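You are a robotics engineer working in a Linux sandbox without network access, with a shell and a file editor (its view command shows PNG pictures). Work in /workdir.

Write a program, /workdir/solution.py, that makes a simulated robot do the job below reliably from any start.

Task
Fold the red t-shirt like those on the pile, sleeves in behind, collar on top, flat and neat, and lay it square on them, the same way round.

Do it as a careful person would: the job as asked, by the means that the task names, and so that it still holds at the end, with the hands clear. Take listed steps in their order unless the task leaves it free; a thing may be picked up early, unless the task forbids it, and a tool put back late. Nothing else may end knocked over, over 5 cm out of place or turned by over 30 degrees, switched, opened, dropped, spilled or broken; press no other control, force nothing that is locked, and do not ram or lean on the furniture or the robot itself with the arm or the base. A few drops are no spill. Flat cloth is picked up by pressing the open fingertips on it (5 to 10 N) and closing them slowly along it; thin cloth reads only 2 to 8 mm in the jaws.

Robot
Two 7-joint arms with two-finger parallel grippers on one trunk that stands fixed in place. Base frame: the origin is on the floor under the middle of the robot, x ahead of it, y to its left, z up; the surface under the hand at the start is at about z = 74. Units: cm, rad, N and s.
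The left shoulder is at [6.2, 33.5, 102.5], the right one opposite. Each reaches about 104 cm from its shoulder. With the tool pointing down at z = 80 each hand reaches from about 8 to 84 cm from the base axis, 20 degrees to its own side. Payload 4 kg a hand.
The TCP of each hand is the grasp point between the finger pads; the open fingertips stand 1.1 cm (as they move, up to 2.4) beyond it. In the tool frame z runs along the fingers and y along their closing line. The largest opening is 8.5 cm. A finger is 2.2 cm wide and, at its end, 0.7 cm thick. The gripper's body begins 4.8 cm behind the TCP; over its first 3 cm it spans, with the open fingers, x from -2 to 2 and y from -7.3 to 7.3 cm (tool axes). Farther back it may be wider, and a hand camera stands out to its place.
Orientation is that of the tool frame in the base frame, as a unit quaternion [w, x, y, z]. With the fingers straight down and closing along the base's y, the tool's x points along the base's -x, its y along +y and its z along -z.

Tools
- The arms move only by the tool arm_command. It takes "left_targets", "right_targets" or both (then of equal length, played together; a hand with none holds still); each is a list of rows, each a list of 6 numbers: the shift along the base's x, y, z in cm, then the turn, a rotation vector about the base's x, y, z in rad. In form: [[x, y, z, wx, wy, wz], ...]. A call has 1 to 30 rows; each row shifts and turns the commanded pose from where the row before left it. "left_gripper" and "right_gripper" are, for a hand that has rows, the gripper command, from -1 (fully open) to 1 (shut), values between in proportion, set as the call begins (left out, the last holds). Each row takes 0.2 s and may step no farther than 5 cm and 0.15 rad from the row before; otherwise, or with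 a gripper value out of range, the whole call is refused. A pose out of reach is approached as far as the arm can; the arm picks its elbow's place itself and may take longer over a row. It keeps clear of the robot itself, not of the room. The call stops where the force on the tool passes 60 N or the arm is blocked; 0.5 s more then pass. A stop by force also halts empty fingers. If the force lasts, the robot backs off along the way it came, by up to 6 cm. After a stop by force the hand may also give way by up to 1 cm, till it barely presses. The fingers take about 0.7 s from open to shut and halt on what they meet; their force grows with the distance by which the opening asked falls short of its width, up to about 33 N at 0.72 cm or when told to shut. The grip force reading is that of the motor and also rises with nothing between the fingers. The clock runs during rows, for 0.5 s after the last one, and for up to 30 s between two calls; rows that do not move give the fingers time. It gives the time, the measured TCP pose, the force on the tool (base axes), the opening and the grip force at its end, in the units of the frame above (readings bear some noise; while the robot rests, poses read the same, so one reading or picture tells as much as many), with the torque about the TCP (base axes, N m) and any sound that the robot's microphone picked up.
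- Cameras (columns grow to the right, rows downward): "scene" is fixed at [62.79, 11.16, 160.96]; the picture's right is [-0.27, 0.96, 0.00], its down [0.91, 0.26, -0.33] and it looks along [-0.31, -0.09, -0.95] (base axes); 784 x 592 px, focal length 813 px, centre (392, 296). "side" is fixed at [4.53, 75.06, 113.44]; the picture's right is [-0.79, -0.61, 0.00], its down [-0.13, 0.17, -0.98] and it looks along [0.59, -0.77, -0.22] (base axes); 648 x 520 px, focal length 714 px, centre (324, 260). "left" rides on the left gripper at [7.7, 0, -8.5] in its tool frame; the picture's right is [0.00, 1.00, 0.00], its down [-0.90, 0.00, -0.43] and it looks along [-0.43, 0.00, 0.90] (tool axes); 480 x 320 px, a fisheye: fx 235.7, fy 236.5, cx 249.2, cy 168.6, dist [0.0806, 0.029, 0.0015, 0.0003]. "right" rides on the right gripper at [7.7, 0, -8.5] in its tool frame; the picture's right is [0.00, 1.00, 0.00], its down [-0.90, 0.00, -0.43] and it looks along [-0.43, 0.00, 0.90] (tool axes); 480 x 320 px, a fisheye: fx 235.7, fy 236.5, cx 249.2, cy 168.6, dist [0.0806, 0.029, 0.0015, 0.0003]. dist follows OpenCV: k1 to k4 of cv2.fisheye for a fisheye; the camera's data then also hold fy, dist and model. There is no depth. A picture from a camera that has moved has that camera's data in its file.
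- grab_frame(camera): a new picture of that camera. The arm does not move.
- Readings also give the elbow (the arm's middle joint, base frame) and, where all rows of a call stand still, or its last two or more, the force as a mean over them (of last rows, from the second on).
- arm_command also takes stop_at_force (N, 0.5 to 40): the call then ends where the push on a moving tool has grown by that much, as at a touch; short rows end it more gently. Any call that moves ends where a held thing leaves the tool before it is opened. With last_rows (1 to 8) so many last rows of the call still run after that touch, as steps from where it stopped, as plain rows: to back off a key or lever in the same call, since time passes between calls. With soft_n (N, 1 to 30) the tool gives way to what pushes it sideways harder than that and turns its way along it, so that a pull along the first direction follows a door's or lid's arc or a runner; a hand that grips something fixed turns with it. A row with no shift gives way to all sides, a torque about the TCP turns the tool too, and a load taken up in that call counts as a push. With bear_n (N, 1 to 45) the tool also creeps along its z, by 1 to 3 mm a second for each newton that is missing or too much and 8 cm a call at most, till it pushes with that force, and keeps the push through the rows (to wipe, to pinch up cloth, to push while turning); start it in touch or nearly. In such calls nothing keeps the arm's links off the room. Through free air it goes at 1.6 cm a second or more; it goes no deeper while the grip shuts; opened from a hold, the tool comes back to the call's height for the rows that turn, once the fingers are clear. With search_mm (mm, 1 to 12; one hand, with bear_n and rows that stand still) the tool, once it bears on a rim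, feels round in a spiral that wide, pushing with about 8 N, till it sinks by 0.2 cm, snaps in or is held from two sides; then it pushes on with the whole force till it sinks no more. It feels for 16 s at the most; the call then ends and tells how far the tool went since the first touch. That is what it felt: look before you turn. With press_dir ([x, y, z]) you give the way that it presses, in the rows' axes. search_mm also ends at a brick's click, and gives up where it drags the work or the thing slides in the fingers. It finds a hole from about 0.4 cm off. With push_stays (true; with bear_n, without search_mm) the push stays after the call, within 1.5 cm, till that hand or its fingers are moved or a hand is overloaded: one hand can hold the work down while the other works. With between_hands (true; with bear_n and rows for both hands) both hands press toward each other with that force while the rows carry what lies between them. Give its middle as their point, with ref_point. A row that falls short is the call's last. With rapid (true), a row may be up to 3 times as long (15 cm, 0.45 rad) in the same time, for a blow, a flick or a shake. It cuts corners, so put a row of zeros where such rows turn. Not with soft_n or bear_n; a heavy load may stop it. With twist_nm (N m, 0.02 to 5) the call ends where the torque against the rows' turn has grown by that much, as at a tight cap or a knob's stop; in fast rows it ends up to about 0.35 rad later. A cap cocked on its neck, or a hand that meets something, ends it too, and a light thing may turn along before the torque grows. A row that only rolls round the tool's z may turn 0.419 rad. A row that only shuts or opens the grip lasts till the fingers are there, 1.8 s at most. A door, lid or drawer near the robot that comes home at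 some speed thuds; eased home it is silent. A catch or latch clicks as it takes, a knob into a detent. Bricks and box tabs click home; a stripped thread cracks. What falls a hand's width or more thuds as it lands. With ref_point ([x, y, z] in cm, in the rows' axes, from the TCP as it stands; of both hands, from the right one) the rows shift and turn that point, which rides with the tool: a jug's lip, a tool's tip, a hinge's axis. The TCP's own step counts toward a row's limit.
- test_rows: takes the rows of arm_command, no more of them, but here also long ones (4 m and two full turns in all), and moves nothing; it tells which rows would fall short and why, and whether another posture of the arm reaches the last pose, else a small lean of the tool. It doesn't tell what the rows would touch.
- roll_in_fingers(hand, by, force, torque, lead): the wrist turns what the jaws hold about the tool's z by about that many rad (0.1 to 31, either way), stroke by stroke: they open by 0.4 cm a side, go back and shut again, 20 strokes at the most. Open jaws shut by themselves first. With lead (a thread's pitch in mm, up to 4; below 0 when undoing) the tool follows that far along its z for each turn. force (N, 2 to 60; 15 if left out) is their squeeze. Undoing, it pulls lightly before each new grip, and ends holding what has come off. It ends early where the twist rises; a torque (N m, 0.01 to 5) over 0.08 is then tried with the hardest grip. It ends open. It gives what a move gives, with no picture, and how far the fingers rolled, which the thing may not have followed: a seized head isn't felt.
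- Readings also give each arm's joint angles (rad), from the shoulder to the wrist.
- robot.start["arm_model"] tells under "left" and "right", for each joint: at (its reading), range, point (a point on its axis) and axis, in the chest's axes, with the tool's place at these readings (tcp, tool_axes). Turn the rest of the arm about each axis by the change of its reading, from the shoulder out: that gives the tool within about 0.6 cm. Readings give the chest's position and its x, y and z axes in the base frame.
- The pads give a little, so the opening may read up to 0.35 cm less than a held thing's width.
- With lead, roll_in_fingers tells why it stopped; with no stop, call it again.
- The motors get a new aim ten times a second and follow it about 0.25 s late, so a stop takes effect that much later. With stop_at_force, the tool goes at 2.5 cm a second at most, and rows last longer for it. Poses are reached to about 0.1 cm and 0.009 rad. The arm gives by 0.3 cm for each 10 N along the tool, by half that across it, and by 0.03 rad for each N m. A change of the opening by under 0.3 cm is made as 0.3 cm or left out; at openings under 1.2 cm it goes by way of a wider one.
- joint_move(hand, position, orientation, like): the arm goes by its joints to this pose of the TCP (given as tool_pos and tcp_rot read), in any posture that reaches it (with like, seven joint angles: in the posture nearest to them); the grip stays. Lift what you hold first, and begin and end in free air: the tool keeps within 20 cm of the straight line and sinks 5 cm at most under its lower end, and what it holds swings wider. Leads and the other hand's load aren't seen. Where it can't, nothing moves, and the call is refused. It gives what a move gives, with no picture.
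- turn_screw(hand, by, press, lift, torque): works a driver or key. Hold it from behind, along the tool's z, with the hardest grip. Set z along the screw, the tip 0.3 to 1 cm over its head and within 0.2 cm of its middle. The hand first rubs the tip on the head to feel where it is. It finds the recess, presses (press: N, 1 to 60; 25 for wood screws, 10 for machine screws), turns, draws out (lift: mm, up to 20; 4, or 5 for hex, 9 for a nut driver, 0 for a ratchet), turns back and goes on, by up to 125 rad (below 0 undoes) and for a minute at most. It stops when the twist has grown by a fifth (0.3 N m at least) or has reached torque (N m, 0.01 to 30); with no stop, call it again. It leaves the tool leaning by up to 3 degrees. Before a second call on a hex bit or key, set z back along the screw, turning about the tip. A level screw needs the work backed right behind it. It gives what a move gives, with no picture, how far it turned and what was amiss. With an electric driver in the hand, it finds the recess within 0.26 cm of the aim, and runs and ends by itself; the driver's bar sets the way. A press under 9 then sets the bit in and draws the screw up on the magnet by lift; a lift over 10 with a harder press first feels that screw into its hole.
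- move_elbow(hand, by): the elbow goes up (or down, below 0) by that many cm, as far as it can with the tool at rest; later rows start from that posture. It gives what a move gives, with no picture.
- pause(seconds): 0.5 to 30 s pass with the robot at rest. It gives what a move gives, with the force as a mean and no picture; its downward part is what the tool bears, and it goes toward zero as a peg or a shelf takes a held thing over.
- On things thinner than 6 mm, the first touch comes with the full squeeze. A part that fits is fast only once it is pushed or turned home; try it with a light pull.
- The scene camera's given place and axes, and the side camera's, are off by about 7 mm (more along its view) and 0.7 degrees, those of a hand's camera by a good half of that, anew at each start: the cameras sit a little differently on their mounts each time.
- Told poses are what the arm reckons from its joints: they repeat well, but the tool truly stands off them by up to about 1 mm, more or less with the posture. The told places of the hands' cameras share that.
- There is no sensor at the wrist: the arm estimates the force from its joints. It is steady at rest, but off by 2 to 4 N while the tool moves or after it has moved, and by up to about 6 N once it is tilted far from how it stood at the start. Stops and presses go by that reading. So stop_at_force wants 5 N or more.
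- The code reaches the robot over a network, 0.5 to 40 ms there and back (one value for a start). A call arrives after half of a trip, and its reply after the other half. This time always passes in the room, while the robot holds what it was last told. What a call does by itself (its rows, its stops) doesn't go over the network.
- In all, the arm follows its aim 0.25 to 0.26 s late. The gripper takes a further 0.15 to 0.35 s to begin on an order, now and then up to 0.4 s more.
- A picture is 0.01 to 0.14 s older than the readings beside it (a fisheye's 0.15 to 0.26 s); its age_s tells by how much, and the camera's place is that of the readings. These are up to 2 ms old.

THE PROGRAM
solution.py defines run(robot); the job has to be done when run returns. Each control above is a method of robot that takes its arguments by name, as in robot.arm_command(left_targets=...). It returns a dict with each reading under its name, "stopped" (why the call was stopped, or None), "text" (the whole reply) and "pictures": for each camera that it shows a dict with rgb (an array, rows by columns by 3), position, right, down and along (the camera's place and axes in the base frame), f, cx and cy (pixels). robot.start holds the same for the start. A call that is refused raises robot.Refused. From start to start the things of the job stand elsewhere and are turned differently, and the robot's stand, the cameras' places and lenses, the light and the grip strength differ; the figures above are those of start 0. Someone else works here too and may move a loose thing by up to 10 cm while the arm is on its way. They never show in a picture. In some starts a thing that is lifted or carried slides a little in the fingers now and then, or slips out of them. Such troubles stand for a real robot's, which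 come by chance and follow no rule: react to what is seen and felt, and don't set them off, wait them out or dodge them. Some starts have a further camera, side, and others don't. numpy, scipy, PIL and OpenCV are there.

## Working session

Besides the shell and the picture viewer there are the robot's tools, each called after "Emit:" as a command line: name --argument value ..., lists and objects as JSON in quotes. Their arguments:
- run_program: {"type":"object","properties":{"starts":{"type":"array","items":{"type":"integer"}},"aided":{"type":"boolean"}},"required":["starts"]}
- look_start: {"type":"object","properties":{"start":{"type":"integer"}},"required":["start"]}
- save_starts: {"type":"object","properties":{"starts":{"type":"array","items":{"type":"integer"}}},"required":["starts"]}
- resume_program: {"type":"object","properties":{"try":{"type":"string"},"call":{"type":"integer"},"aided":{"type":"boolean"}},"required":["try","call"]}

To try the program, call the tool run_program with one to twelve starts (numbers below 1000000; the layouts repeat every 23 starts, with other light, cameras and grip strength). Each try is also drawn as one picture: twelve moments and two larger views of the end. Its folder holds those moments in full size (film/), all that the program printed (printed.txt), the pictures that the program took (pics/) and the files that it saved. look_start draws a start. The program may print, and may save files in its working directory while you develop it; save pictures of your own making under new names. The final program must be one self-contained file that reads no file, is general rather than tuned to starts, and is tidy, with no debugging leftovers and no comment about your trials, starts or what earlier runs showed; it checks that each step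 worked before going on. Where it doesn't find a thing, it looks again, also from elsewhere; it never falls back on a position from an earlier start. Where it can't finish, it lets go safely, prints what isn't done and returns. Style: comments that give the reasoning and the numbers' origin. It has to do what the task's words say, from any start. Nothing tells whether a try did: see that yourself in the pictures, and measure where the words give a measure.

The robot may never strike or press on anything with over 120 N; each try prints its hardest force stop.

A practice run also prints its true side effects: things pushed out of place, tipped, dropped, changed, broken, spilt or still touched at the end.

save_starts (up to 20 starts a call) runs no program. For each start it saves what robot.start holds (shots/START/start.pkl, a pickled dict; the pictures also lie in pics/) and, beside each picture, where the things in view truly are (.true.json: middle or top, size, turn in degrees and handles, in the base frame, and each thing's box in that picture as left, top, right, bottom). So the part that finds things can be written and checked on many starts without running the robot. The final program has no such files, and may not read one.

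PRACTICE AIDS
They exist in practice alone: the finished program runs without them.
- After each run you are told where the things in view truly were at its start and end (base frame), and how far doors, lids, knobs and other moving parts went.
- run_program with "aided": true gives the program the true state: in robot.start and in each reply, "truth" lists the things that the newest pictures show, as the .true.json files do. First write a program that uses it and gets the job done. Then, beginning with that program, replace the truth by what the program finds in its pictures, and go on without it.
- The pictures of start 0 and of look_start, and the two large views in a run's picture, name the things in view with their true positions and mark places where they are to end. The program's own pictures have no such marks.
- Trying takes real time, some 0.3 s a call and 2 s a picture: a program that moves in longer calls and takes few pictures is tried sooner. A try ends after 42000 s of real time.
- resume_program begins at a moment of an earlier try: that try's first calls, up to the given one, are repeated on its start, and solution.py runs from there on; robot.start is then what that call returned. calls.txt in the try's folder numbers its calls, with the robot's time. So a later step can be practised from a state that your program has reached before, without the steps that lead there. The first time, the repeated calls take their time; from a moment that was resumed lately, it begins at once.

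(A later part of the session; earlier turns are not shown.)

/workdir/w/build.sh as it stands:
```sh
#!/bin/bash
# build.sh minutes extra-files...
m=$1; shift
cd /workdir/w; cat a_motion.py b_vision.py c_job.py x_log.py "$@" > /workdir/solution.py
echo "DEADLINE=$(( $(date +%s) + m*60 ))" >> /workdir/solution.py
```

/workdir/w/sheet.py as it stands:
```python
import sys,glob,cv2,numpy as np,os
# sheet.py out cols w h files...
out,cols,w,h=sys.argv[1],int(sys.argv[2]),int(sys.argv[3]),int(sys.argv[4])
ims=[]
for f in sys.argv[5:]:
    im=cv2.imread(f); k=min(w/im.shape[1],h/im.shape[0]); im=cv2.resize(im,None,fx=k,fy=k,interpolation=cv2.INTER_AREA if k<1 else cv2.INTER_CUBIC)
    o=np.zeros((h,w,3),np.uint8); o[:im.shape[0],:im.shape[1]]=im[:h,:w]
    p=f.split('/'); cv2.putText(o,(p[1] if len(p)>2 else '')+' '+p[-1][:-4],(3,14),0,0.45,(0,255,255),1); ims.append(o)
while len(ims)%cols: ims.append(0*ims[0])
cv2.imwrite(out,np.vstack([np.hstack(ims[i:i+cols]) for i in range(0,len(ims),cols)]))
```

```bash
cd /workdir; for f in x_log.py x_res.py x_p1.py x_e2.py x_var.py x_b5.py; do echo "#### $f"; cat w/$f; done
```

```text
#### x_log.py

# ======== development logging
import time, traceback, json
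_log=open('log.txt','a'); _n=[0]; _truth={}; _t0=time.time()
def LOG(*a):
    _log.write(' '.join(str(np.round(x,2).tolist()) if isinstance(x,(np.ndarray,float,np.floating)) else str(x) for x in a)+'\n'); _log.flush()
def DRAW(name,view,shape=None,pts=(),lines=()):
    im=sum(rgb*w[...,None] for rgb,w in view.layers)/(view.weight[...,None]+1e-9)
    im=np.ascontiguousarray(np.uint8(im)[::-1,::-1,::-1]); n=im.shape[0]
    px=lambda p: tuple(int(round(v)) for v in (n-1-(np.asarray(p)[:2]-view.origin)/view.cell)[::-1])
    for sh in ([] if shape is None else shape if isinstance(shape,list) else [shape]):
        for p in sh.outline[::2]: cv2.circle(im,px(p),0,(0,255,255),-1)
    for p in pts: cv2.circle(im,px(p),3,(255,0,0),1)
    for l in lines:
        for p in l: cv2.circle(im,px(p),0,(255,255,255),-1)
    _n[0]+=1; cv2.imwrite('d%02d_%s.png'%(_n[0],name),im)
def _wrap(cls,name,before=None,after=None):
    f=getattr(cls,name)
    def g(self,*a,**k):
        if before: before(self,*a,**k)
        r=f(self,*a,**k)
        if after: after(self,r,*a,**k)
        return r
    setattr(cls,name,g)
def _red():
    t=_truth.get('red'); return '' if not t else 'TRUTH c%s n%s open %s top %s'%(t['own_corners'],t['neck'],t['lies_open'],t['top_z'])
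def SCENE(s,name):
    for cam in ('scene','side'):
        if cam in s.arms.robot.start['pictures']:
            im=s.arms.robot.grab_frame(camera=cam)['pictures'][cam]['rgb']; _n[0]+=1; cv2.imwrite('d%02d_%s_%s.jpg'%(_n[0],name,cam),np.ascontiguousarray(im[...,2::-1]))
def _note(s,**k):
    LOG('   =',*[x for a,v in k.items() for x in (a,np.array(v))],_red())
    if 'front' in k: DRAW('neck',s.close)
    if 'hanging' in k or 'down' in k or 'size' in k or 'lo' in k or 'edges' in k: SCENE(s,next(iter(k)))
Job.note=_note
for _m in ('survey','draw_out','lay_by_corners','lay_by_hem','fold_side','fold_in_half','lay_on_pile','look_at_result'):
    _wrap(Job,_m,before=(lambda m:lambda s,*a,**k:LOG('##',m,'t',s.arms.reading['time'],'real',round(time.time()-_t0)))(_m))
_wrap(Job,'survey',after=lambda s,r:DRAW('survey',s.shirt.view,[s.shirt],[r]))
_wrap(Job,'feel_height',after=lambda s,r,*a:LOG('height',r,a[0]))
_wrap(Job,'calibrate',after=lambda s,r,*a:LOG('mount',*[s.arms.mount[h]*[1,1,1,57,57,57] for h in HANDS]))
def _pile(s,r,*a):
    p=s.pile; t=_truth.get('teal'); DRAW('pile',p.shape.view,p.shape,lines=[placed(p.place,folded_outline(p.long,p.wide))])
    LOG('pile',p.place,p.long,p.wide,'misfit',p.misfit,'sure',p.sure,*(('err',seen_from(np.r_[t['centre'][:2],np.radians(t['yaw']+90)],p.place[:2]),np.degrees(wrap(p.place[2]-np.radians(t['yaw']+90)))) if t else ()))
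_wrap(Job,'look_at_pile',after=_pile)
_wrap(Job,'look_at_shirt',after=lambda s,r,*a,**k:(DRAW('shirt',r.view,r),LOG('shirt area',r.area,_red())))
_wrap(Job,'best_place',after=lambda s,r,*a,**k:LOG('place',r,'cost',s.plan_cost))
_wrap(Job,'pinch',before=lambda s,g,*a,**k:(DRAW('pinch',s.shirt.view,s.shirt,[p for p,_ in g.values()]),LOG('pinch',*[x for h,(p,a) in g.items() for x in (h,p,a)],_red())),
      after=lambda s,r,g,*a,**k:LOG('   got',*[(s.arms.opening(h),s.arms.reading[h+'_gripper_force']) for h in g]))
_wrap(Job,'check_unmoved',after=lambda s,r,*a:LOG('   unmoved',s.wrong))
_wrap(Job,'look_at_result',after=lambda s,r:(LOG(json.dumps(_truth)),DRAW('result',s.shirt.view,s.shirt,lines=[placed(s.pile.place,folded_outline(s.pile.long,s.pile.wide))])))
_fh=find_hem
def find_hem(*a):
    r=_fh(*a); LOG('hem',None if r is None else np.array(r),'doubt',find_hem.doubt); return r
class _Late(BaseException): pass
class _Spy:
    def __init__(s,robot): s.r=robot; s.start=robot.start; s.Refused=robot.Refused; s.t=robot.start['time']; s.see(robot.start)
    def see(s,r):
        for t in r.get('truth',[]) or []:
            for k in ('red','teal','grey'):
                if k+' t-shirt' in t['name']: _truth[k]=t
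    def grab_frame(s,**a):
        r=s.r.grab_frame(**a); s.see(r); return r
    def __getattr__(s,n): return getattr(s.r,n)
    def joint_move(s,**a):
        r=s.r.joint_move(**a); h=a['hand']; LOG('joint_move',r['time'],r['stopped'],r[h+'_tool_pos'],r[h+'_joint angles']); s.t=r['time']; return r
    def arm_command(s,**a):
        if time.time()>DEADLINE: raise _Late()
        t=time.time(); r=s.r.arm_command(**a); hs=[h for h in HANDS if h+'_targets' in a]
        LOG(f"  t={r['time']} dt={r['time']-s.t:.1f} rows={len(a[hs[0]+'_targets'])} real={time.time()-t:.0f}",r['stopped'] or '',*[f"{h[0].upper()} {r[h+'_tool_pos']} F{r[h+'_force']} w={r[h+'_gripper_width']} g={r[h+'_gripper_force']} J{np.round(r[h+'_joint angles'],1).tolist()}".replace(', ',',') for h in hs])
        s.t=r['time']
        for l in r['text'].split('\n'):
            if l and not any(l.startswith(x) for x in ('time','left_','right_','chest','left joints','right joints')): LOG('      !',l)
        if 'out of reach' in r['text']: LOG('      !!',r['text'].replace('\n',' | '))
        return r
_run=run
def run(robot):
    try:
        spy=_Spy(robot); main(spy)
    except _Late: LOG('LATE'); print('LATE')
    except Exception: LOG(traceback.format_exc()); print(traceback.format_exc()[-400:])
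    LOG('END real',round(time.time()-_t0))
def main(robot): _run(robot)
#### x_res.py

# ======== resume harness
import os
TRY=int(os.path.basename(os.getcwd())[:3]) if os.path.basename(os.getcwd())[:3].isdigit() else -1
STATE={16:(73.97,77.73,[-0.58,0.09,-0.46,0.2,0.18,0.22],[0.08,0.08,0.33,-0.18,0.29,-0.23],[54.7,-57.39,0.5]),
10:(74.01,77.74,[-0.19,-0.04,0.67,0.13,0.03,0.29],[-0.13,0.32,-0.88,-0.13,0.25,-0.45],[52.83,-47.6,0.6]),
8:(73.98,77.63,[-0.14,0.01,1.01,0.06,-0.44,0.11],[-0.17,-0.08,-0.76,0.29,-0.43,0.14],[46.81,-29.53,-0.11]),
7:(74.02,77.78,[0.5,-0.15,0.17,-0.03,0.27,-0.1],[0.02,-0.12,-0.66,0.05,-0.54,0.15],[61.3,-37.29,0.38]),
21:(73.99,77.67,[0.33,-0.21,0.78,0.03,-0.02,0.73],[-0.05,0.23,-0.65,-0.03,-0.3,0.46],[44.78,-38.8,0.13])}
def restored(robot,k):
    j=Job(robot); j.table_z,j.pile_top,ml,mr,p=STATE[k]
    j.arms.mount={h:np.array(m)/[1,1,1,57,57,57] for h,m in zip(HANDS,(ml,mr))}
    j.pile=Box(np.array(p),21.8,18.0); j.table=Box(np.array([62.5,0,0.]),71,136); LOG('cwd',os.getcwd(),TRY)
    return j
def PICS(j,name,cams=('scene','side','left','right')):
    ims=[]
    for cam in cams:
        if cam in HANDS or cam=='scene' or HAS_SIDE:
            im=np.ascontiguousarray(j.arms.robot.grab_frame(camera=cam)['pictures'][cam]['rgb'][...,2::-1]); _n[0]+=1; cv2.imwrite('d%02d_%s_%s.jpg'%(_n[0],name,cam),im)
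    LOG('   =',name,_red())
HAS_SIDE=True
#### x_p1.py

def stand(j,hand,xy,heading,opening,inward,roll,pitch=0.0,level=0.0):
    """fingers down at xy; roll toward `inward` (closing line), pitch about the closing line at least `pitch`"""
    short=np.interp(opening,[0,2,4,6,8.5],[0,0.05,0.23,0.55,1.3])
    z=j.table_z+level+(opening/2+0.35)*np.sin(roll)-short
    ahead=unit(heading)
    for d in np.arange(0,1.0,0.02):
        for tilt in (pitch+d,pitch-d):
            point=np.r_[xy+0.5*np.clip(4*tilt,-1,1)*ahead,z+1.1*abs(np.sin(tilt))]; lean=tilt*ahead+roll*unit(inward)
            if max(stretch(hand,point+dz*UP,lean) for dz in (0,3))<71: return np.r_[point,heading,lean]
    raise Mishap('reach')
def grab(j,poses,opening,shift=None,hover=8,name=None):
    a=j.arms
    a.move({h:[in_air(h,p[:2],p[2]+hover,p[3],p[4:])] for h,p in poses.items()},opening=opening)
    a.move({h:[raised(p,2.5),raised(p,0.6),p] for h,p in poses.items()})
    if name: PICS(j,name+'_open',('side','left'))
    if shift is None: a.move({h:[p] for h,p in poses.items()},opening=0)
    else: a.move({h:[p+np.r_[shift[h],0,0,0]*k for k in (0.4,0.8,1)] for h,p in poses.items()},opening=0)
    LOG('   got',*[(a.opening(h),a.reading[h+'_gripper_force']) for h in poses])
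def half(j,place,arc=13,wipe=True):
    ahead=unit(place[2]); hem=seen_from(place,j.shirt.edge(place[:2],ahead))[0]
    poses={}
    for h in HANDS:
        v=SIDE[h]*(j.edges_at(place,-16)[int(h==RIGHT)]-1.6)
        e=j.shirt.edge(placed(place,(-10,v)),-ahead)+0.6*ahead; heading=facing_out(h,e,place[2]+np.pi/2)
        pitch=-0.2*SIDE[h]*np.sign(np.sin(heading-place[2]))
        poses[h]=stand(j,h,e,heading,3.2,place[2],0.1,pitch)
    DRAW('so',j.shirt.view,j.shirt,[p[:2] for p in poses.values()])
    grab(j,poses,3.2)
    held=np.r_[np.mean([p[:2] for p in poses.values()],0),place[2]]; span=j.span()
    travel=hem-2.5-seen_from(place,held[:2])[0]
    j.carry([j.across(held,travel*(1-np.cos(a))/2,span,1.2+1.2*a/np.pi+arc*np.sin(a)**0.5) for a in np.linspace(0,np.pi,7)[1:]],roll=0.2)
    PICS(j,'so_down',('side','left'))
    aims=j.arms.aim
    j.arms.move({h:[aims[h]] for h in HANDS},opening=3.0)
    j.arms.move({h:[in_air(h,aims[h][:2]+f*ahead,aims[h][2]+up,aims[h][3],aims[h][4:]) for f,up in ((2,0),(4.5,0.5),(5,4),(3,11))] for h in HANDS})
    place=np.r_[placed(place,(hem-10,0)),place[2]]
    return packet(j,place)
def packet(j,place):
    shirt=j.look_at_shirt(place[:2],level=1.5,spread=5); own=seen_from(place,shirt.outline); size=np.ptp(own,axis=0)
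    place=place.copy(); place[:2]=placed(place,(own.min(0)+own.max(0))/2)
    place,misfit=shirt.fit(folded_outline(*size),place,2,0.15)
    LOG('packet',place,size,'misfit',misfit,[j.edges_at(place,u).round(1).tolist() for u in (7,0,-7)]); PICS(j,'packet',('scene','side'))
    return place
def try_lift(j,place,opening,out,roll,press,shift,below=4.0):
    LOG('## lift',opening,out,roll,press,shift)
    u=seen_from(place,j.shirt.outline)[:,0].max()-below; edges=j.edges_at(place,u-1); poses,shifts={},{}
    for h,e in zip(HANDS,edges):
        inward=place[2]-SIDE[h]*np.pi/2
        poses[h]=stand(j,h,placed(place,(u,SIDE[h]*(e+out-opening/2*np.cos(roll)))),place[2],opening,inward,roll,level=-press)
        shifts[h]=np.r_[shift*unit(inward),-0.5*opening/2*np.sin(roll)]
    DRAW('lift',j.shirt.view,j.shirt,[p[:2] for p in poses.values()])
    grab(j,poses,opening,shifts,name='lift')
    aims=dict(j.arms.aim)
    j.arms.move({h:[in_air(h,aims[h][:2]-b*unit(place[2]),aims[h][2]+up,aims[h][3],aims[h][4:]) for b,up in ((0,2),(1,6),(2.5,9))] for h in HANDS})
    PICS(j,'lifted'); t=_truth['red']; return aims,[c[2]>79 for c in t['own_corners'][:2]]
def put_back(j,place,aims,shift,opening,z=1.8):
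    out={h:SIDE[h]*unit(place[2]+np.pi/2) for h in HANDS}
    j.arms.move({h:[in_air(h,aims[h][:2]+shift*0.3*out[h],j.table_z+z,aims[h][3],aims[h][4:])] for h in HANDS})
    aims=j.arms.aim
    j.arms.move({h:[aims[h]] for h in HANDS},opening=3.0)
    j.arms.move({h:[in_air(h,aims[h][:2]+f*out[h],aims[h][2]+up,aims[h][3],aims[h][4:]) for f,up in ((2,0),(4.5,0.5),(5,4),(4,11))] for h in HANDS})
    return packet(j,place)
#### x_e2.py

def drop(pose,w):
    ax=tool_axes(pose); return 1.1*abs(ax[2,0])+(w/2+0.7)*abs(ax[2,1])
def transfer(j,place,strip,below,roll=0.3,press=0.4,bite=2.4):
    own=seen_from(place,j.shirt.outline); top=own[:,0].max(); u=top-below; long=np.ptp(own[:,0])
    mid=placed(place,(u,0)); poses,shifts={},{}; w=0
    ed={}
    for h in HANDS:
        out=SIDE[h]*unit(place[2]+np.pi/2); e=[length(s.edge(mid,out)-mid) for s in (strip,j.shirt)]
        ed[h]=(min(e),min(max(e),min(e)+2.5)); LOG('edges',h,np.array(e))
    w=4.0+max(b-a for a,b in ed.values())
    for h in HANDS:
        inward=place[2]-SIDE[h]*np.pi/2; lo,hi=ed[h]; c=hi+0.7-w/2*np.cos(roll)
        poses[h]=stand(j,h,placed(place,(u,SIDE[h]*c)),place[2],w,inward,roll,level=-press)
        shifts[h]=np.r_[(c-(lo-bite))*unit(inward),-0.5*w/2*np.sin(roll)]
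    DRAW('lift',j.shirt.view,[strip,j.shirt],[p[:2] for p in poses.values()])
    grab(j,poses,w,shifts)
    aims=j.arms.aim; span=j.span(); held=np.r_[(aims[LEFT][:2]+aims[RIGHT][:2])/2,place[2]]
    pile=j.pile.place; z=j.pile_top-j.table_z; hang=long-below; grip=hang-long/2+0.3
    j.carry([j.across(held,-0.3,span,3),j.across(held,-0.25*hang,span,0.7*hang),j.across(held,-0.5*hang,span,z+hang+2)],roll=roll)
    PICS(j,'hang')
    j.carry([j.across(pile,grip-0.75*hang,span,z+hang+2)],roll=roll)
    PICS(j,'over',('scene','left','right'))
    ends={h:in_air(h,p,j.pile_top+3,pile[2],-roll*SIDE[h]*unit(pile[2]+np.pi/2)) for h,p in zip(HANDS,j.across(pile,grip,span,0))}
    zs=np.array([z+0.9+drop(ends[h],3)-1.2*np.sin(length(ends[h][4:])) for h in HANDS]); LOG('zs',zs,ends[LEFT])
    j.carry([j.across(pile,grip-0.72*hang,span,z+hang-1),j.across(pile,grip-0.35*hang,span,z+0.6*hang),j.across(pile,grip-1.5,span,zs+2.5),j.across(pile,grip,span,zs)],roll=roll)
    PICS(j,'down',('scene','left','right'))
    aims=j.arms.aim; out={h:SIDE[h]*unit(pile[2]+np.pi/2) for h in HANDS}
    j.arms.move({h:[aims[h]] for h in HANDS},opening=3.0)
    j.arms.move({h:[in_air(h,aims[h][:2]+f*out[h],aims[h][2]+up,aims[h][3],aims[h][4:]) for f,up in ((2,0),(4.5,0.5),(5,4),(5,11))] for h in HANDS})
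    j.look_at_result()
def main(robot):
    j=restored(robot,16); place=np.array([51.19,-0.37,-0.81]); strip=j.look_at_shirt(place[:2],level=0.7)
    place=half(j,place,arc=4)
    transfer(j,place,strip,7.0)
#### x_var.py

_HEAP={0:53.6,1:65.7,2:62.7,3:51.0,4:65.4,5:59.5,6:56.3,7:62.1,8:49.0,9:63.3,10:41.0,11:56.4,12:52.0,13:67.9,14:57.7,15:59.9,16:48.8,17:60.9,18:62.3,19:63.6,20:66.2,21:52.0,22:68.4}
_PILE={0:(58.7,-20.1),1:(66.9,-8),2:(67.1,-50),3:(47.5,-30.7),4:(57.3,-22.4),5:(51.6,-26.6),6:(48.2,-31.2),7:(61.3,-37.2),8:(47.2,-29.7),9:(53.1,-34.7),10:(53,-47.5),11:(60.3,-34.7),12:(56.6,-53.2),13:(48.9,-61.2),14:(65.1,-16.2),15:(43.6,-25.9),16:(54.8,-57.4),17:(52.3,-29.2),18:(58.9,-37.6),19:(68.7,-0.6),20:(58.5,-35.3),21:(45.1,-38.9),22:(76.6,-31.4)}
def _layout():
    t=_truth.get('teal'); r=_truth.get('red')
    if not t: return -1
    return min(_PILE,key=lambda k:np.hypot(*(np.array(_PILE[k])-t['centre'][:2]))+(abs(_HEAP[k]-r['centre'][0]) if r and 'centre' in r else 0))
def main(robot):
    k=_layout(); v=VARIANTS.get(k,{}); globals().update(v); LOG('layout',k,v)
    job=Job(robot); job.get_bearings()
    for _ in range(ATTEMPTS):
        try:
            job.attempt(); return
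        except Mishap as m:
            LOG('MISHAP',m); print('mishap',m); job.let_go()
#### x_b5.py
ATTEMPTS=2
VARIANTS={3:dict(HALF_ARC=7.0),
6:dict(HALF_ARC=12.0,HEM_HEADING=0,EDGE_ROLL=0.3,EDGE_OPENING=4.5,EDGE_INSET=1.0),
7:dict(SECOND_LAY=-1,HEM_HEADING=0,SIDE_HEADING=1,EDGE_ROLL=0.1,EDGE_OPENING=3.5,EDGE_INSET=2.2,EDGE_PRESS=0.2),
8:dict(SECOND_LAY=-1,HALF_ARC=7.0,FOLD_SHORT=0.5,EDGE_PRESS=0.2,HANG_LEAN=0.0,TOUCH_DOWN=1.0),
20:dict(DRAG=14.0,HEM_HEADING=0,FOLD_SHORT=0.5,EDGE_OPENING=5.0,EDGE_INSET=1.7,EDGE_ROLL=0.2),
9:dict(HALF_MODE='HF',HALF_ARC=12.0,HANG_LEAN=0.0),
10:dict(HALF_MODE='HF',HALF_ARC=12.0,SECOND_LAY=-1,HEM_HEADING=0,EDGE_ROLL=0.3,EDGE_OPENING=4.5,EDGE_INSET=1.0,HANG_LEAN=0.0),
15:dict(HALF_MODE='HF',HALF_ARC=12.0,DRAG=3.0,SIDE_HEADING=1,FOLD_SHORT=0.5,EDGE_PRESS=0.2,HANG_LEAN=-0.3),
21:dict(HALF_MODE='HF',HALF_ARC=12.0,SECOND_LAY=-1,DRAG=14.0,EDGE_OPENING=5.0,EDGE_INSET=1.7,EDGE_ROLL=0.2,HANG_LEAN=0.0,TOUCH_DOWN=1.0),
16:dict(SECOND_LAY=-1,HEM_HEADING=0,HALF_ARC=16.0,HANG_LEAN=0.8),
17:dict(HALF_MODE='UNDER',DRAG=4.0),
18:dict(HALF_MODE='UNDER',DRAG=4.0,EDGE_OPENING=5.0,EDGE_INSET=1.7,EDGE_ROLL=0.25,EDGE_PRESS=0.2)}
```

```bash
cd /workdir; w/build.sh 60 x_res.py x_p1.py x_e2.py; python3 -c "import ast;ast.parse(open('solution.py').read())"
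```

```text
(no output)
```

Emit:
resume_program --try "012_start16" --call 118 --aided true

```text
start 16: the program ran to its end; ended at 225 s after 48 calls; force stops 0; side effects: none; picture: runs/014_start16/film.png
truly, at the start (base frame, cm): red t-shirt middle [48.8, -16.9, 76.6], its own corners (two of the hem, then the upper outer ends) [[50.7, -17.4, 74.1], [46.6, -12.1, 74.1], [44.0, -8.7, 74.5], [56.3, -23.4, 74.1]], the middle of its top edge [47.4, -5.5, 74.1], 24% lying open; folded teal t-shirt middle [54.8, -57.4, 77.1], turned -62.0 degrees; folded grey t-shirt middle [55.4, -57.0, 75.0], turned -64.0 degrees
truly, at the end (base frame, cm): red t-shirt middle [53.9, -59.2, 80.1], its own corners (two of the hem, then the upper outer ends) [[62.1, -51.2, 78.8], [66.2, -57.6, 80.6], [56.6, -65.1, 80.0], [53.1, -62.5, 80.8]], the middle of its top edge [61.4, -56.6, 81.0], 23% lying open; folded teal t-shirt middle [54.8, -57.4, 77.1], turned -62.0 degrees; folded grey t-shirt middle [55.4, -57.0, 75.0], turned -64.0 degrees
```

```bash
cd /workdir/runs/014_start16; ls; cut -c1-330 log.txt
```

```text
calls.txt
d01_shirt.png
d02_so.png
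d03_so_down_side.jpg
d04_so_down_left.jpg
d05_shirt.png
d06_packet_scene.jpg
d07_packet_side.jpg
d08_lift.png
d09_hang_scene.jpg
d10_hang_side.jpg
d11_hang_left.jpg
d12_hang_right.jpg
d13_over_scene.jpg
d14_over_left.jpg
d15_over_right.jpg
d16_down_scene.jpg
d17_down_left.jpg
d18_down_right.jpg
d19_result.png
film
film.png
log.txt
pics
printed.txt
solution.py
cwd /workdir/runs/014_start16 14
  t=175.3 dt=1.3 rows=4 real=5  L [42.35,14.48,114.09] F[-0.2,-0.3,-0.9] w=3.72 g=0.1 J[-0.1,-0.1,-0.3,1.8,-0.4,1.0,0.2] R [42.23,-15.13,114.03] F[1.5,2.0,0.7] w=3.72 g=0.0 J[-0.0,-0.1,-0.2,1.8,-0.4,1.0,0.2]
  t=176.6 dt=1.3 rows=4 real=5  L [43.33,14.25,114.31] F[-0.4,1.0,-1.4] w=3.72 g=0.0 J[0.0,0.2,-0.3,1.3,-0.2,1.5,-0.0] R [43.25,-14.85,114.25] F[-0.8,-1.0,-1.0] w=3.72 g=0.1 J[0.0,0.2,-0.3,1.3,-0.2,1.6,0.0]
shirt area 708.32 TRUTH c[[69.1, -12.2, 76.1], [59.0, -20.6, 75.4], [40.3, 4.4, 75.3], [41.8, 4.5, 74.8]] n[36.9, 14.3, 74.2] open 0.5 top 77.6
  t=179.4 dt=2.8 rows=9 real=8  L [42.45,18.9,84.6] F[-0.1,0.6,-1.0] w=3.21 g=0.2 J[0.1,0.5,-0.1,2.0,-0.3,0.7,-0.8] R [32.22,9.6,84.56] F[-0.8,0.5,0.5] w=3.21 g=0.0 J[0.9,0.6,-0.3,1.8,0.5,0.7,-0.8]
  t=180.7 dt=1.3 rows=4 real=14  L [42.44,18.87,76.72] F[-0.5,-0.1,2.3] w=3.21 g=0.7 J[0.1,0.7,-0.1,2.0,-0.3,0.5,-0.7] R [32.21,9.62,76.68] F[0.0,0.1,4.5] w=3.24 g=0.4 J[1.0,0.7,-0.1,1.8,0.6,0.5,-0.9]
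  t=186.2 dt=5.5 rows=1 real=126  L [42.59,18.79,76.9] F[0.3,-1.6,6.0] w=0.21 g=42.1 J[0.1,0.7,-0.1,2.0,-0.3,0.5,-0.7] R [32.35,9.57,76.85] F[1.6,-0.8,5.6] w=0.27 g=4.5 J[1.0,0.7,-0.1,1.8,0.6,0.5,-0.9]
   got (0.21, 42.1) (0.27, 4.5)
  t=190.2 dt=4.0 rows=13 real=111  L [68.79,-9.0,79.13] F[-1.8,-0.6,-1.4] w=0.15 g=41.4 J[0.5,1.2,-0.0,0.7,-0.2,1.0,-1.2] R [59.31,-18.87,78.9] F[0.5,1.6,-0.5] w=0.15 g=42.2 J[-0.1,0.8,-0.5,1.6,0.5,0.6,0.2]
   = so_down TRUTH c[[69.3, -16.4, 76.1], [62.0, -22.9, 75.9], [53.9, -13.6, 75.3], [56.6, -10.7, 76.9]] n[63.8, -13.9, 76.9] open 0.26 top 79.2
  t=191.4 dt=1.2 rows=1 real=42  L [68.82,-8.98,79.13] F[-1.6,-0.3,-1.2] w=2.97 g=0.1 J[0.5,1.2,-0.0,0.7,-0.2,1.0,-1.2] R [59.31,-18.87,78.9] F[0.4,1.1,-0.8] w=2.97 g=0.1 J[-0.1,0.8,-0.5,1.6,0.5,0.6,0.2]
  t=193.6 dt=2.2 rows=5 real=35  L [70.62,-11.06,89.97] F[-0.8,-0.2,0.5] w=2.97 g=0.1 J[0.5,1.0,-0.0,0.7,-0.2,1.0,-1.2] R [61.36,-21.05,89.94] F[0.7,0.3,-0.8] w=2.97 g=0.0 J[-0.2,0.7,-0.6,1.5,0.4,0.9,0.3]
  t=196.7 dt=3.1 rows=9 real=7  L [47.99,7.95,114.21] F[-1.5,0.9,-0.2] w=2.97 g=0.1 J[0.1,0.1,-0.3,1.6,-0.2,1.0,-0.0] R [49.38,-21.64,114.12] F[0.5,0.4,-0.5] w=2.97 g=0.0 J[-0.7,0.1,-0.8,1.6,-0.2,1.2,0.1]
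  t=197.9 dt=1.2 rows=3 real=3  L [48.49,7.89,114.37] F[-0.7,1.2,-1.1] w=2.97 g=0.0 J[0.1,0.3,-0.3,1.3,-0.2,1.3,-0.1] R [49.94,-21.61,114.25] F[-0.6,1.3,-0.7] w=2.97 g=0.1 J[-0.5,0.4,-0.8,1.3,0.0,1.5,-0.1]
shirt area 356.76 TRUTH c[[69.3, -16.5, 76.0], [62.4, -22.9, 76.0], [53.8, -13.5, 75.8], [56.3, -10.4, 77.0]] n[64.7, -15.5, 75.0] open 0.26 top 79.2
packet [61.01, -10.61, -0.78] [21.68, 18.03] misfit 0.34 [[7.8, 8.3], [8.6, 8.5], [8.9, 9.0]]
   = packet TRUTH c[[69.3, -16.5, 76.0], [62.4, -22.9, 76.0], [53.8, -13.5, 75.8], [56.3, -10.4, 77.0]] n[64.7, -15.5, 75.0] open 0.26 top 79.2
edges left [7.6, 8.1]
edges right [8.4, 8.3]
  t=200.4 dt=2.5 rows=8 real=7  L [68.51,-7.87,84.65] F[-1.5,0.7,-1.2] w=4.47 g=0.0 J[0.3,1.1,-0.4,0.7,-0.0,1.1,0.3] R [58.08,-18.53,84.27] F[0.0,1.3,-1.4] w=4.47 g=0.0 J[-0.1,0.7,-0.4,1.7,0.1,0.5,-1.1]
  t=201.7 dt=1.3 rows=4 real=19  L [68.78,-7.93,77.01] F[-1.7,0.6,4.2] w=4.47 g=0.4 J[0.3,1.3,-0.4,0.6,0.0,1.1,0.4] R [58.14,-18.59,76.82] F[-4.4,-0.6,10.1] w=4.53 g=2.4 J[-0.0,0.8,-0.3,1.8,0.1,0.3,-1.0]
  t=203.3 dt=1.6 rows=3 real=56  L [67.85,-9.0,77.09] F[-0.5,3.1,7.1] w=0.6 g=41.6 J[0.4,1.3,-0.4,0.6,-0.0,1.1,0.3] R [59.27,-17.75,76.89] F[-1.8,-0.2,13.9] w=0.63 g=42.1 J[-0.0,0.8,-0.3,1.8,0.1,0.3,-1.1]
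   got (0.6, 41.6) (0.63, 42.1)
  t=205.0 dt=1.7 rows=6 real=54  L [62.33,-3.81,96.9] F[-2.1,-0.6,-2.3] w=0.57 g=42.4 J[0.3,0.9,-0.4,0.7,-0.0,1.4,0.2] R [53.87,-12.89,96.84] F[0.8,1.6,-1.4] w=0.6 g=41.7 J[0.0,0.4,-0.4,1.7,0.0,0.8,-1.2]
   = hang TRUTH c[[64.5, -10.9, 92.5], [57.8, -17.3, 96.0], [50.7, -11.3, 91.4], [52.0, -6.8, 91.2]] n[59.1, -10.3, 94.2] open 0.17 top 97.5
  t=208.5 dt=3.5 rows=14 real=106  L [45.14,-54.02,96.52] F[-0.6,-2.2,0.4] w=0.57 g=41.9 J[1.2,1.1,0.1,0.7,-0.2,0.2,-1.6] R [51.71,-66.09,96.78] F[-1.8,2.6,-0.6] w=0.57 g=41.7 J[-0.9,1.0,-0.6,0.7,0.3,1.8,1.0]
   = over TRUTH c[[52.1, -55.8, 92.3], [57.2, -63.7, 94.7], [49.6, -68.4, 90.9], [45.4, -66.0, 91.1]] n[50.5, -60.4, 94.1] open 0.16 top 97.4
zs [5.54, 4.95] [55.58, -50.58, 80.73, 0.5, 0.51, -0.89]
  t=210.3 dt=1.8 rows=6 real=71  L [54.56,-48.92,82.02] F[-1.4,-1.9,0.6] w=0.57 g=41.7 J[1.0,1.3,-0.0,0.7,-0.1,0.0,-1.4] R [61.14,-60.86,81.62] F[-3.0,2.0,3.3] w=0.57 g=41.5 J[-0.7,1.2,-0.6,0.6,0.4,1.6,0.9]
   = down TRUTH c[[61.7, -51.5, 79.1], [65.6, -56.8, 80.9], [56.8, -64.9, 79.6], [53.1, -62.1, 80.6]] n[60.0, -55.6, 80.5] open 0.22 top 83.4
  t=212.2 dt=1.9 rows=1 real=67  L [54.51,-48.82,81.94] F[-2.5,-0.3,0.0] w=3.03 g=0.0 J[1.0,1.3,-0.0,0.7,-0.1,0.0,-1.4] R [61.13,-60.88,81.58] F[0.7,0.3,-0.3] w=2.97 g=0.2 J[-0.7,1.2,-0.6,0.6,0.4,1.6,0.9]
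  t=214.4 dt=2.2 rows=5 real=42  L [52.13,-44.44,92.81] F[-2.1,0.0,-0.2] w=3.03 g=0.0 J[1.0,1.0,-0.0,1.1,-0.2,0.0,-1.4] R [63.13,-65.07,92.53] F[-1.1,1.2,-0.9] w=2.97 g=0.0 J[-0.8,1.0,-0.6,0.7,0.4,1.5,0.9]
## look_at_result t 214.4 real 825
  t=218.5 dt=4.1 rows=18 real=12  L [36.16,33.36,108.5] F[0.3,-0.3,-0.4] w=3.03 g=0.1 J[-0.1,-0.0,-0.1,1.8,-0.0,1.4,0.0] R [48.68,-65.74,108.31] F[-0.8,-0.3,-1.7] w=2.97 g=0.1 J[-1.0,0.7,-0.8,0.9,0.4,1.7,1.4]
  t=219.8 dt=1.3 rows=3 real=5  L [36.18,33.36,108.5] F[-0.2,0.1,-1.2] w=3.03 g=0.1 J[-0.1,-0.0,-0.1,1.8,-0.0,1.4,0.0] R [53.42,-59.27,108.38] F[-0.5,1.0,-1.0] w=2.97 g=0.1 J[-0.9,0.7,-0.8,0.9,0.4,1.7,1.2]
  t=224.3 dt=4.5 rows=20 real=13  L [36.19,33.34,108.5] F[-0.4,0.7,-1.3] w=3.03 g=0.3 J[-0.1,-0.0,-0.1,1.8,-0.0,1.4,0.0] R [57.63,-47.7,108.36] F[-0.8,0.0,-1.2] w=2.97 g=0.1 J[-0.3,0.6,-0.1,1.0,0.2,1.6,-1.7]
  t=225.4 dt=1.1 rows=3 real=3  L [36.2,33.32,108.5] F[-0.8,1.1,-1.8] w=3.03 g=0.1 J[-0.1,-0.0,-0.1,1.8,-0.0,1.4,0.0] R [55.29,-55.42,108.33] F[0.0,0.0,-1.1] w=2.97 g=0.2 J[-0.4,0.6,-0.1,1.0,0.2,1.6,-1.5]
   = lo [-10.0, -10.36] hi [10.48, 9.04] pile [10.9, 9.0] area 338.48 TRUTH c[[62.1, -51.2, 78.8], [66.2, -57.6, 80.6], [56.6, -65.1, 80.0], [53.1, -62.5, 80.8]] n[61.4, -56.6, 81.0] open 0.23 top 83.3
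{"red": {"name": "red t-shirt", "centre": [53.9, -59.2, 80.1], "corners": [[42.7, -54.6, 79.3], [51.5, -70.4, 79.6], [66.2, -57.6, 80.6], [57.4, -47.6, 79.5]], "top_z": 83.3, "own_corners": [[62.1, -51.2, 78.8], [66.2, -57.6, 80.6], [56.6, -65.1, 80.0], [53.1, -62.5, 80.8]], "lies_open": 0.23, "neck": [61.4, -56.6, 81.0]}, "grey
END real 864
```

View /workdir/runs/014_start16/film.png

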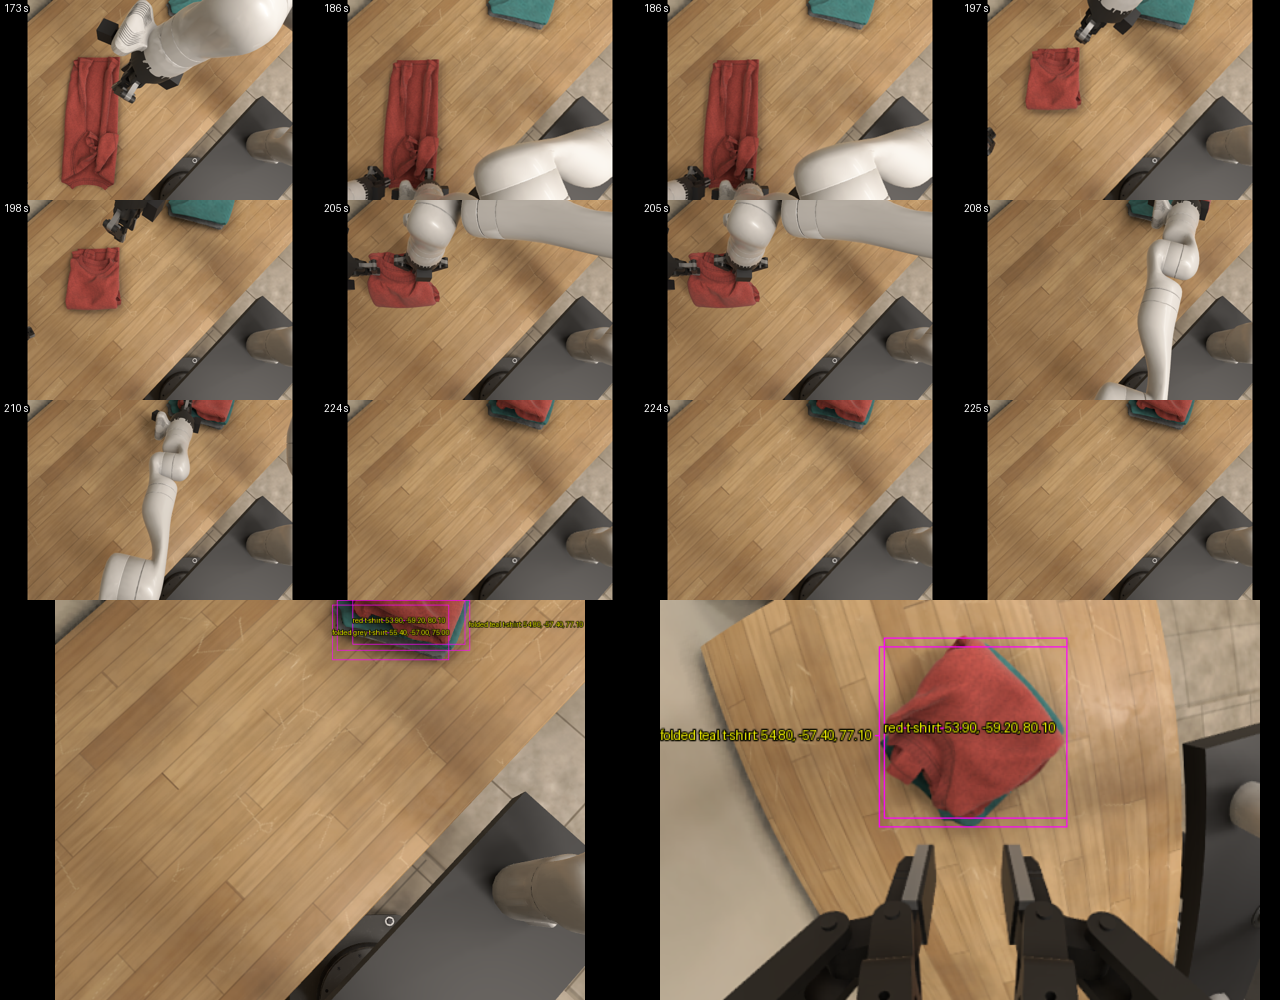

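```bash
cd /workdir/runs/014_start16; python3 ../../w/sheet.py ../../w/s.png 4 480 380 d05_shirt.png d06_packet_scene.jpg d07_packet_side.jpg d08_lift.png d09_hang_scene.jpg d10_hang_side.jpg d11_hang_left.jpg d12_hang_right.jpg d14_over_left.jpg d17_down_left.jpg d18_down_right.jpg d19_result.png; ls pics | tail -8
```

```text
187_right.json
187_right.png
189_right.json
189_right.png
192_right.json
192_right.png
194_right.json
194_right.png
```

View /workdir/w/s.png

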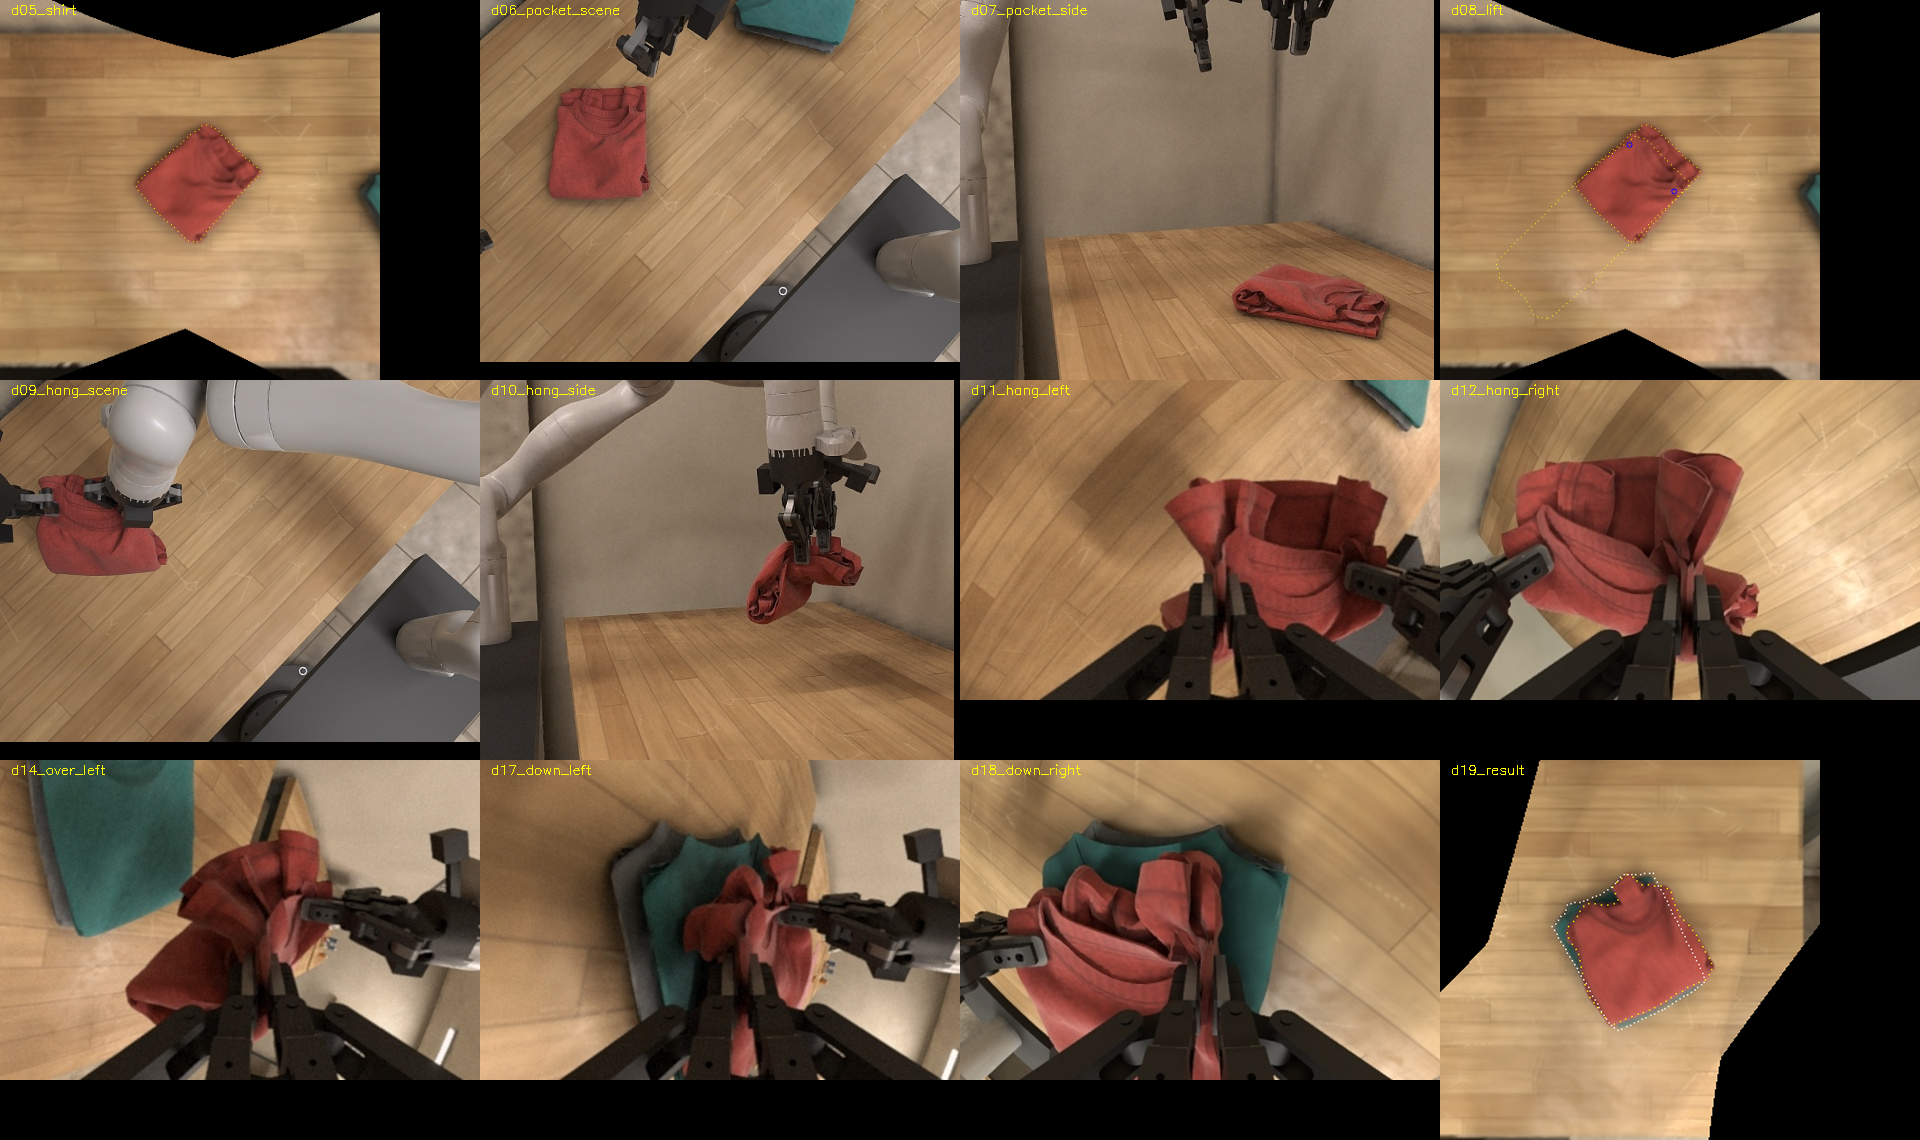

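```bash
cd /workdir/runs/014_start16; python3 ../../w/sheet.py ../../w/s.png 2 960 640 pics/187_right.png pics/194_right.png d07_packet_side.jpg d03_so_down_side.jpg
```

```text
(no output)
```

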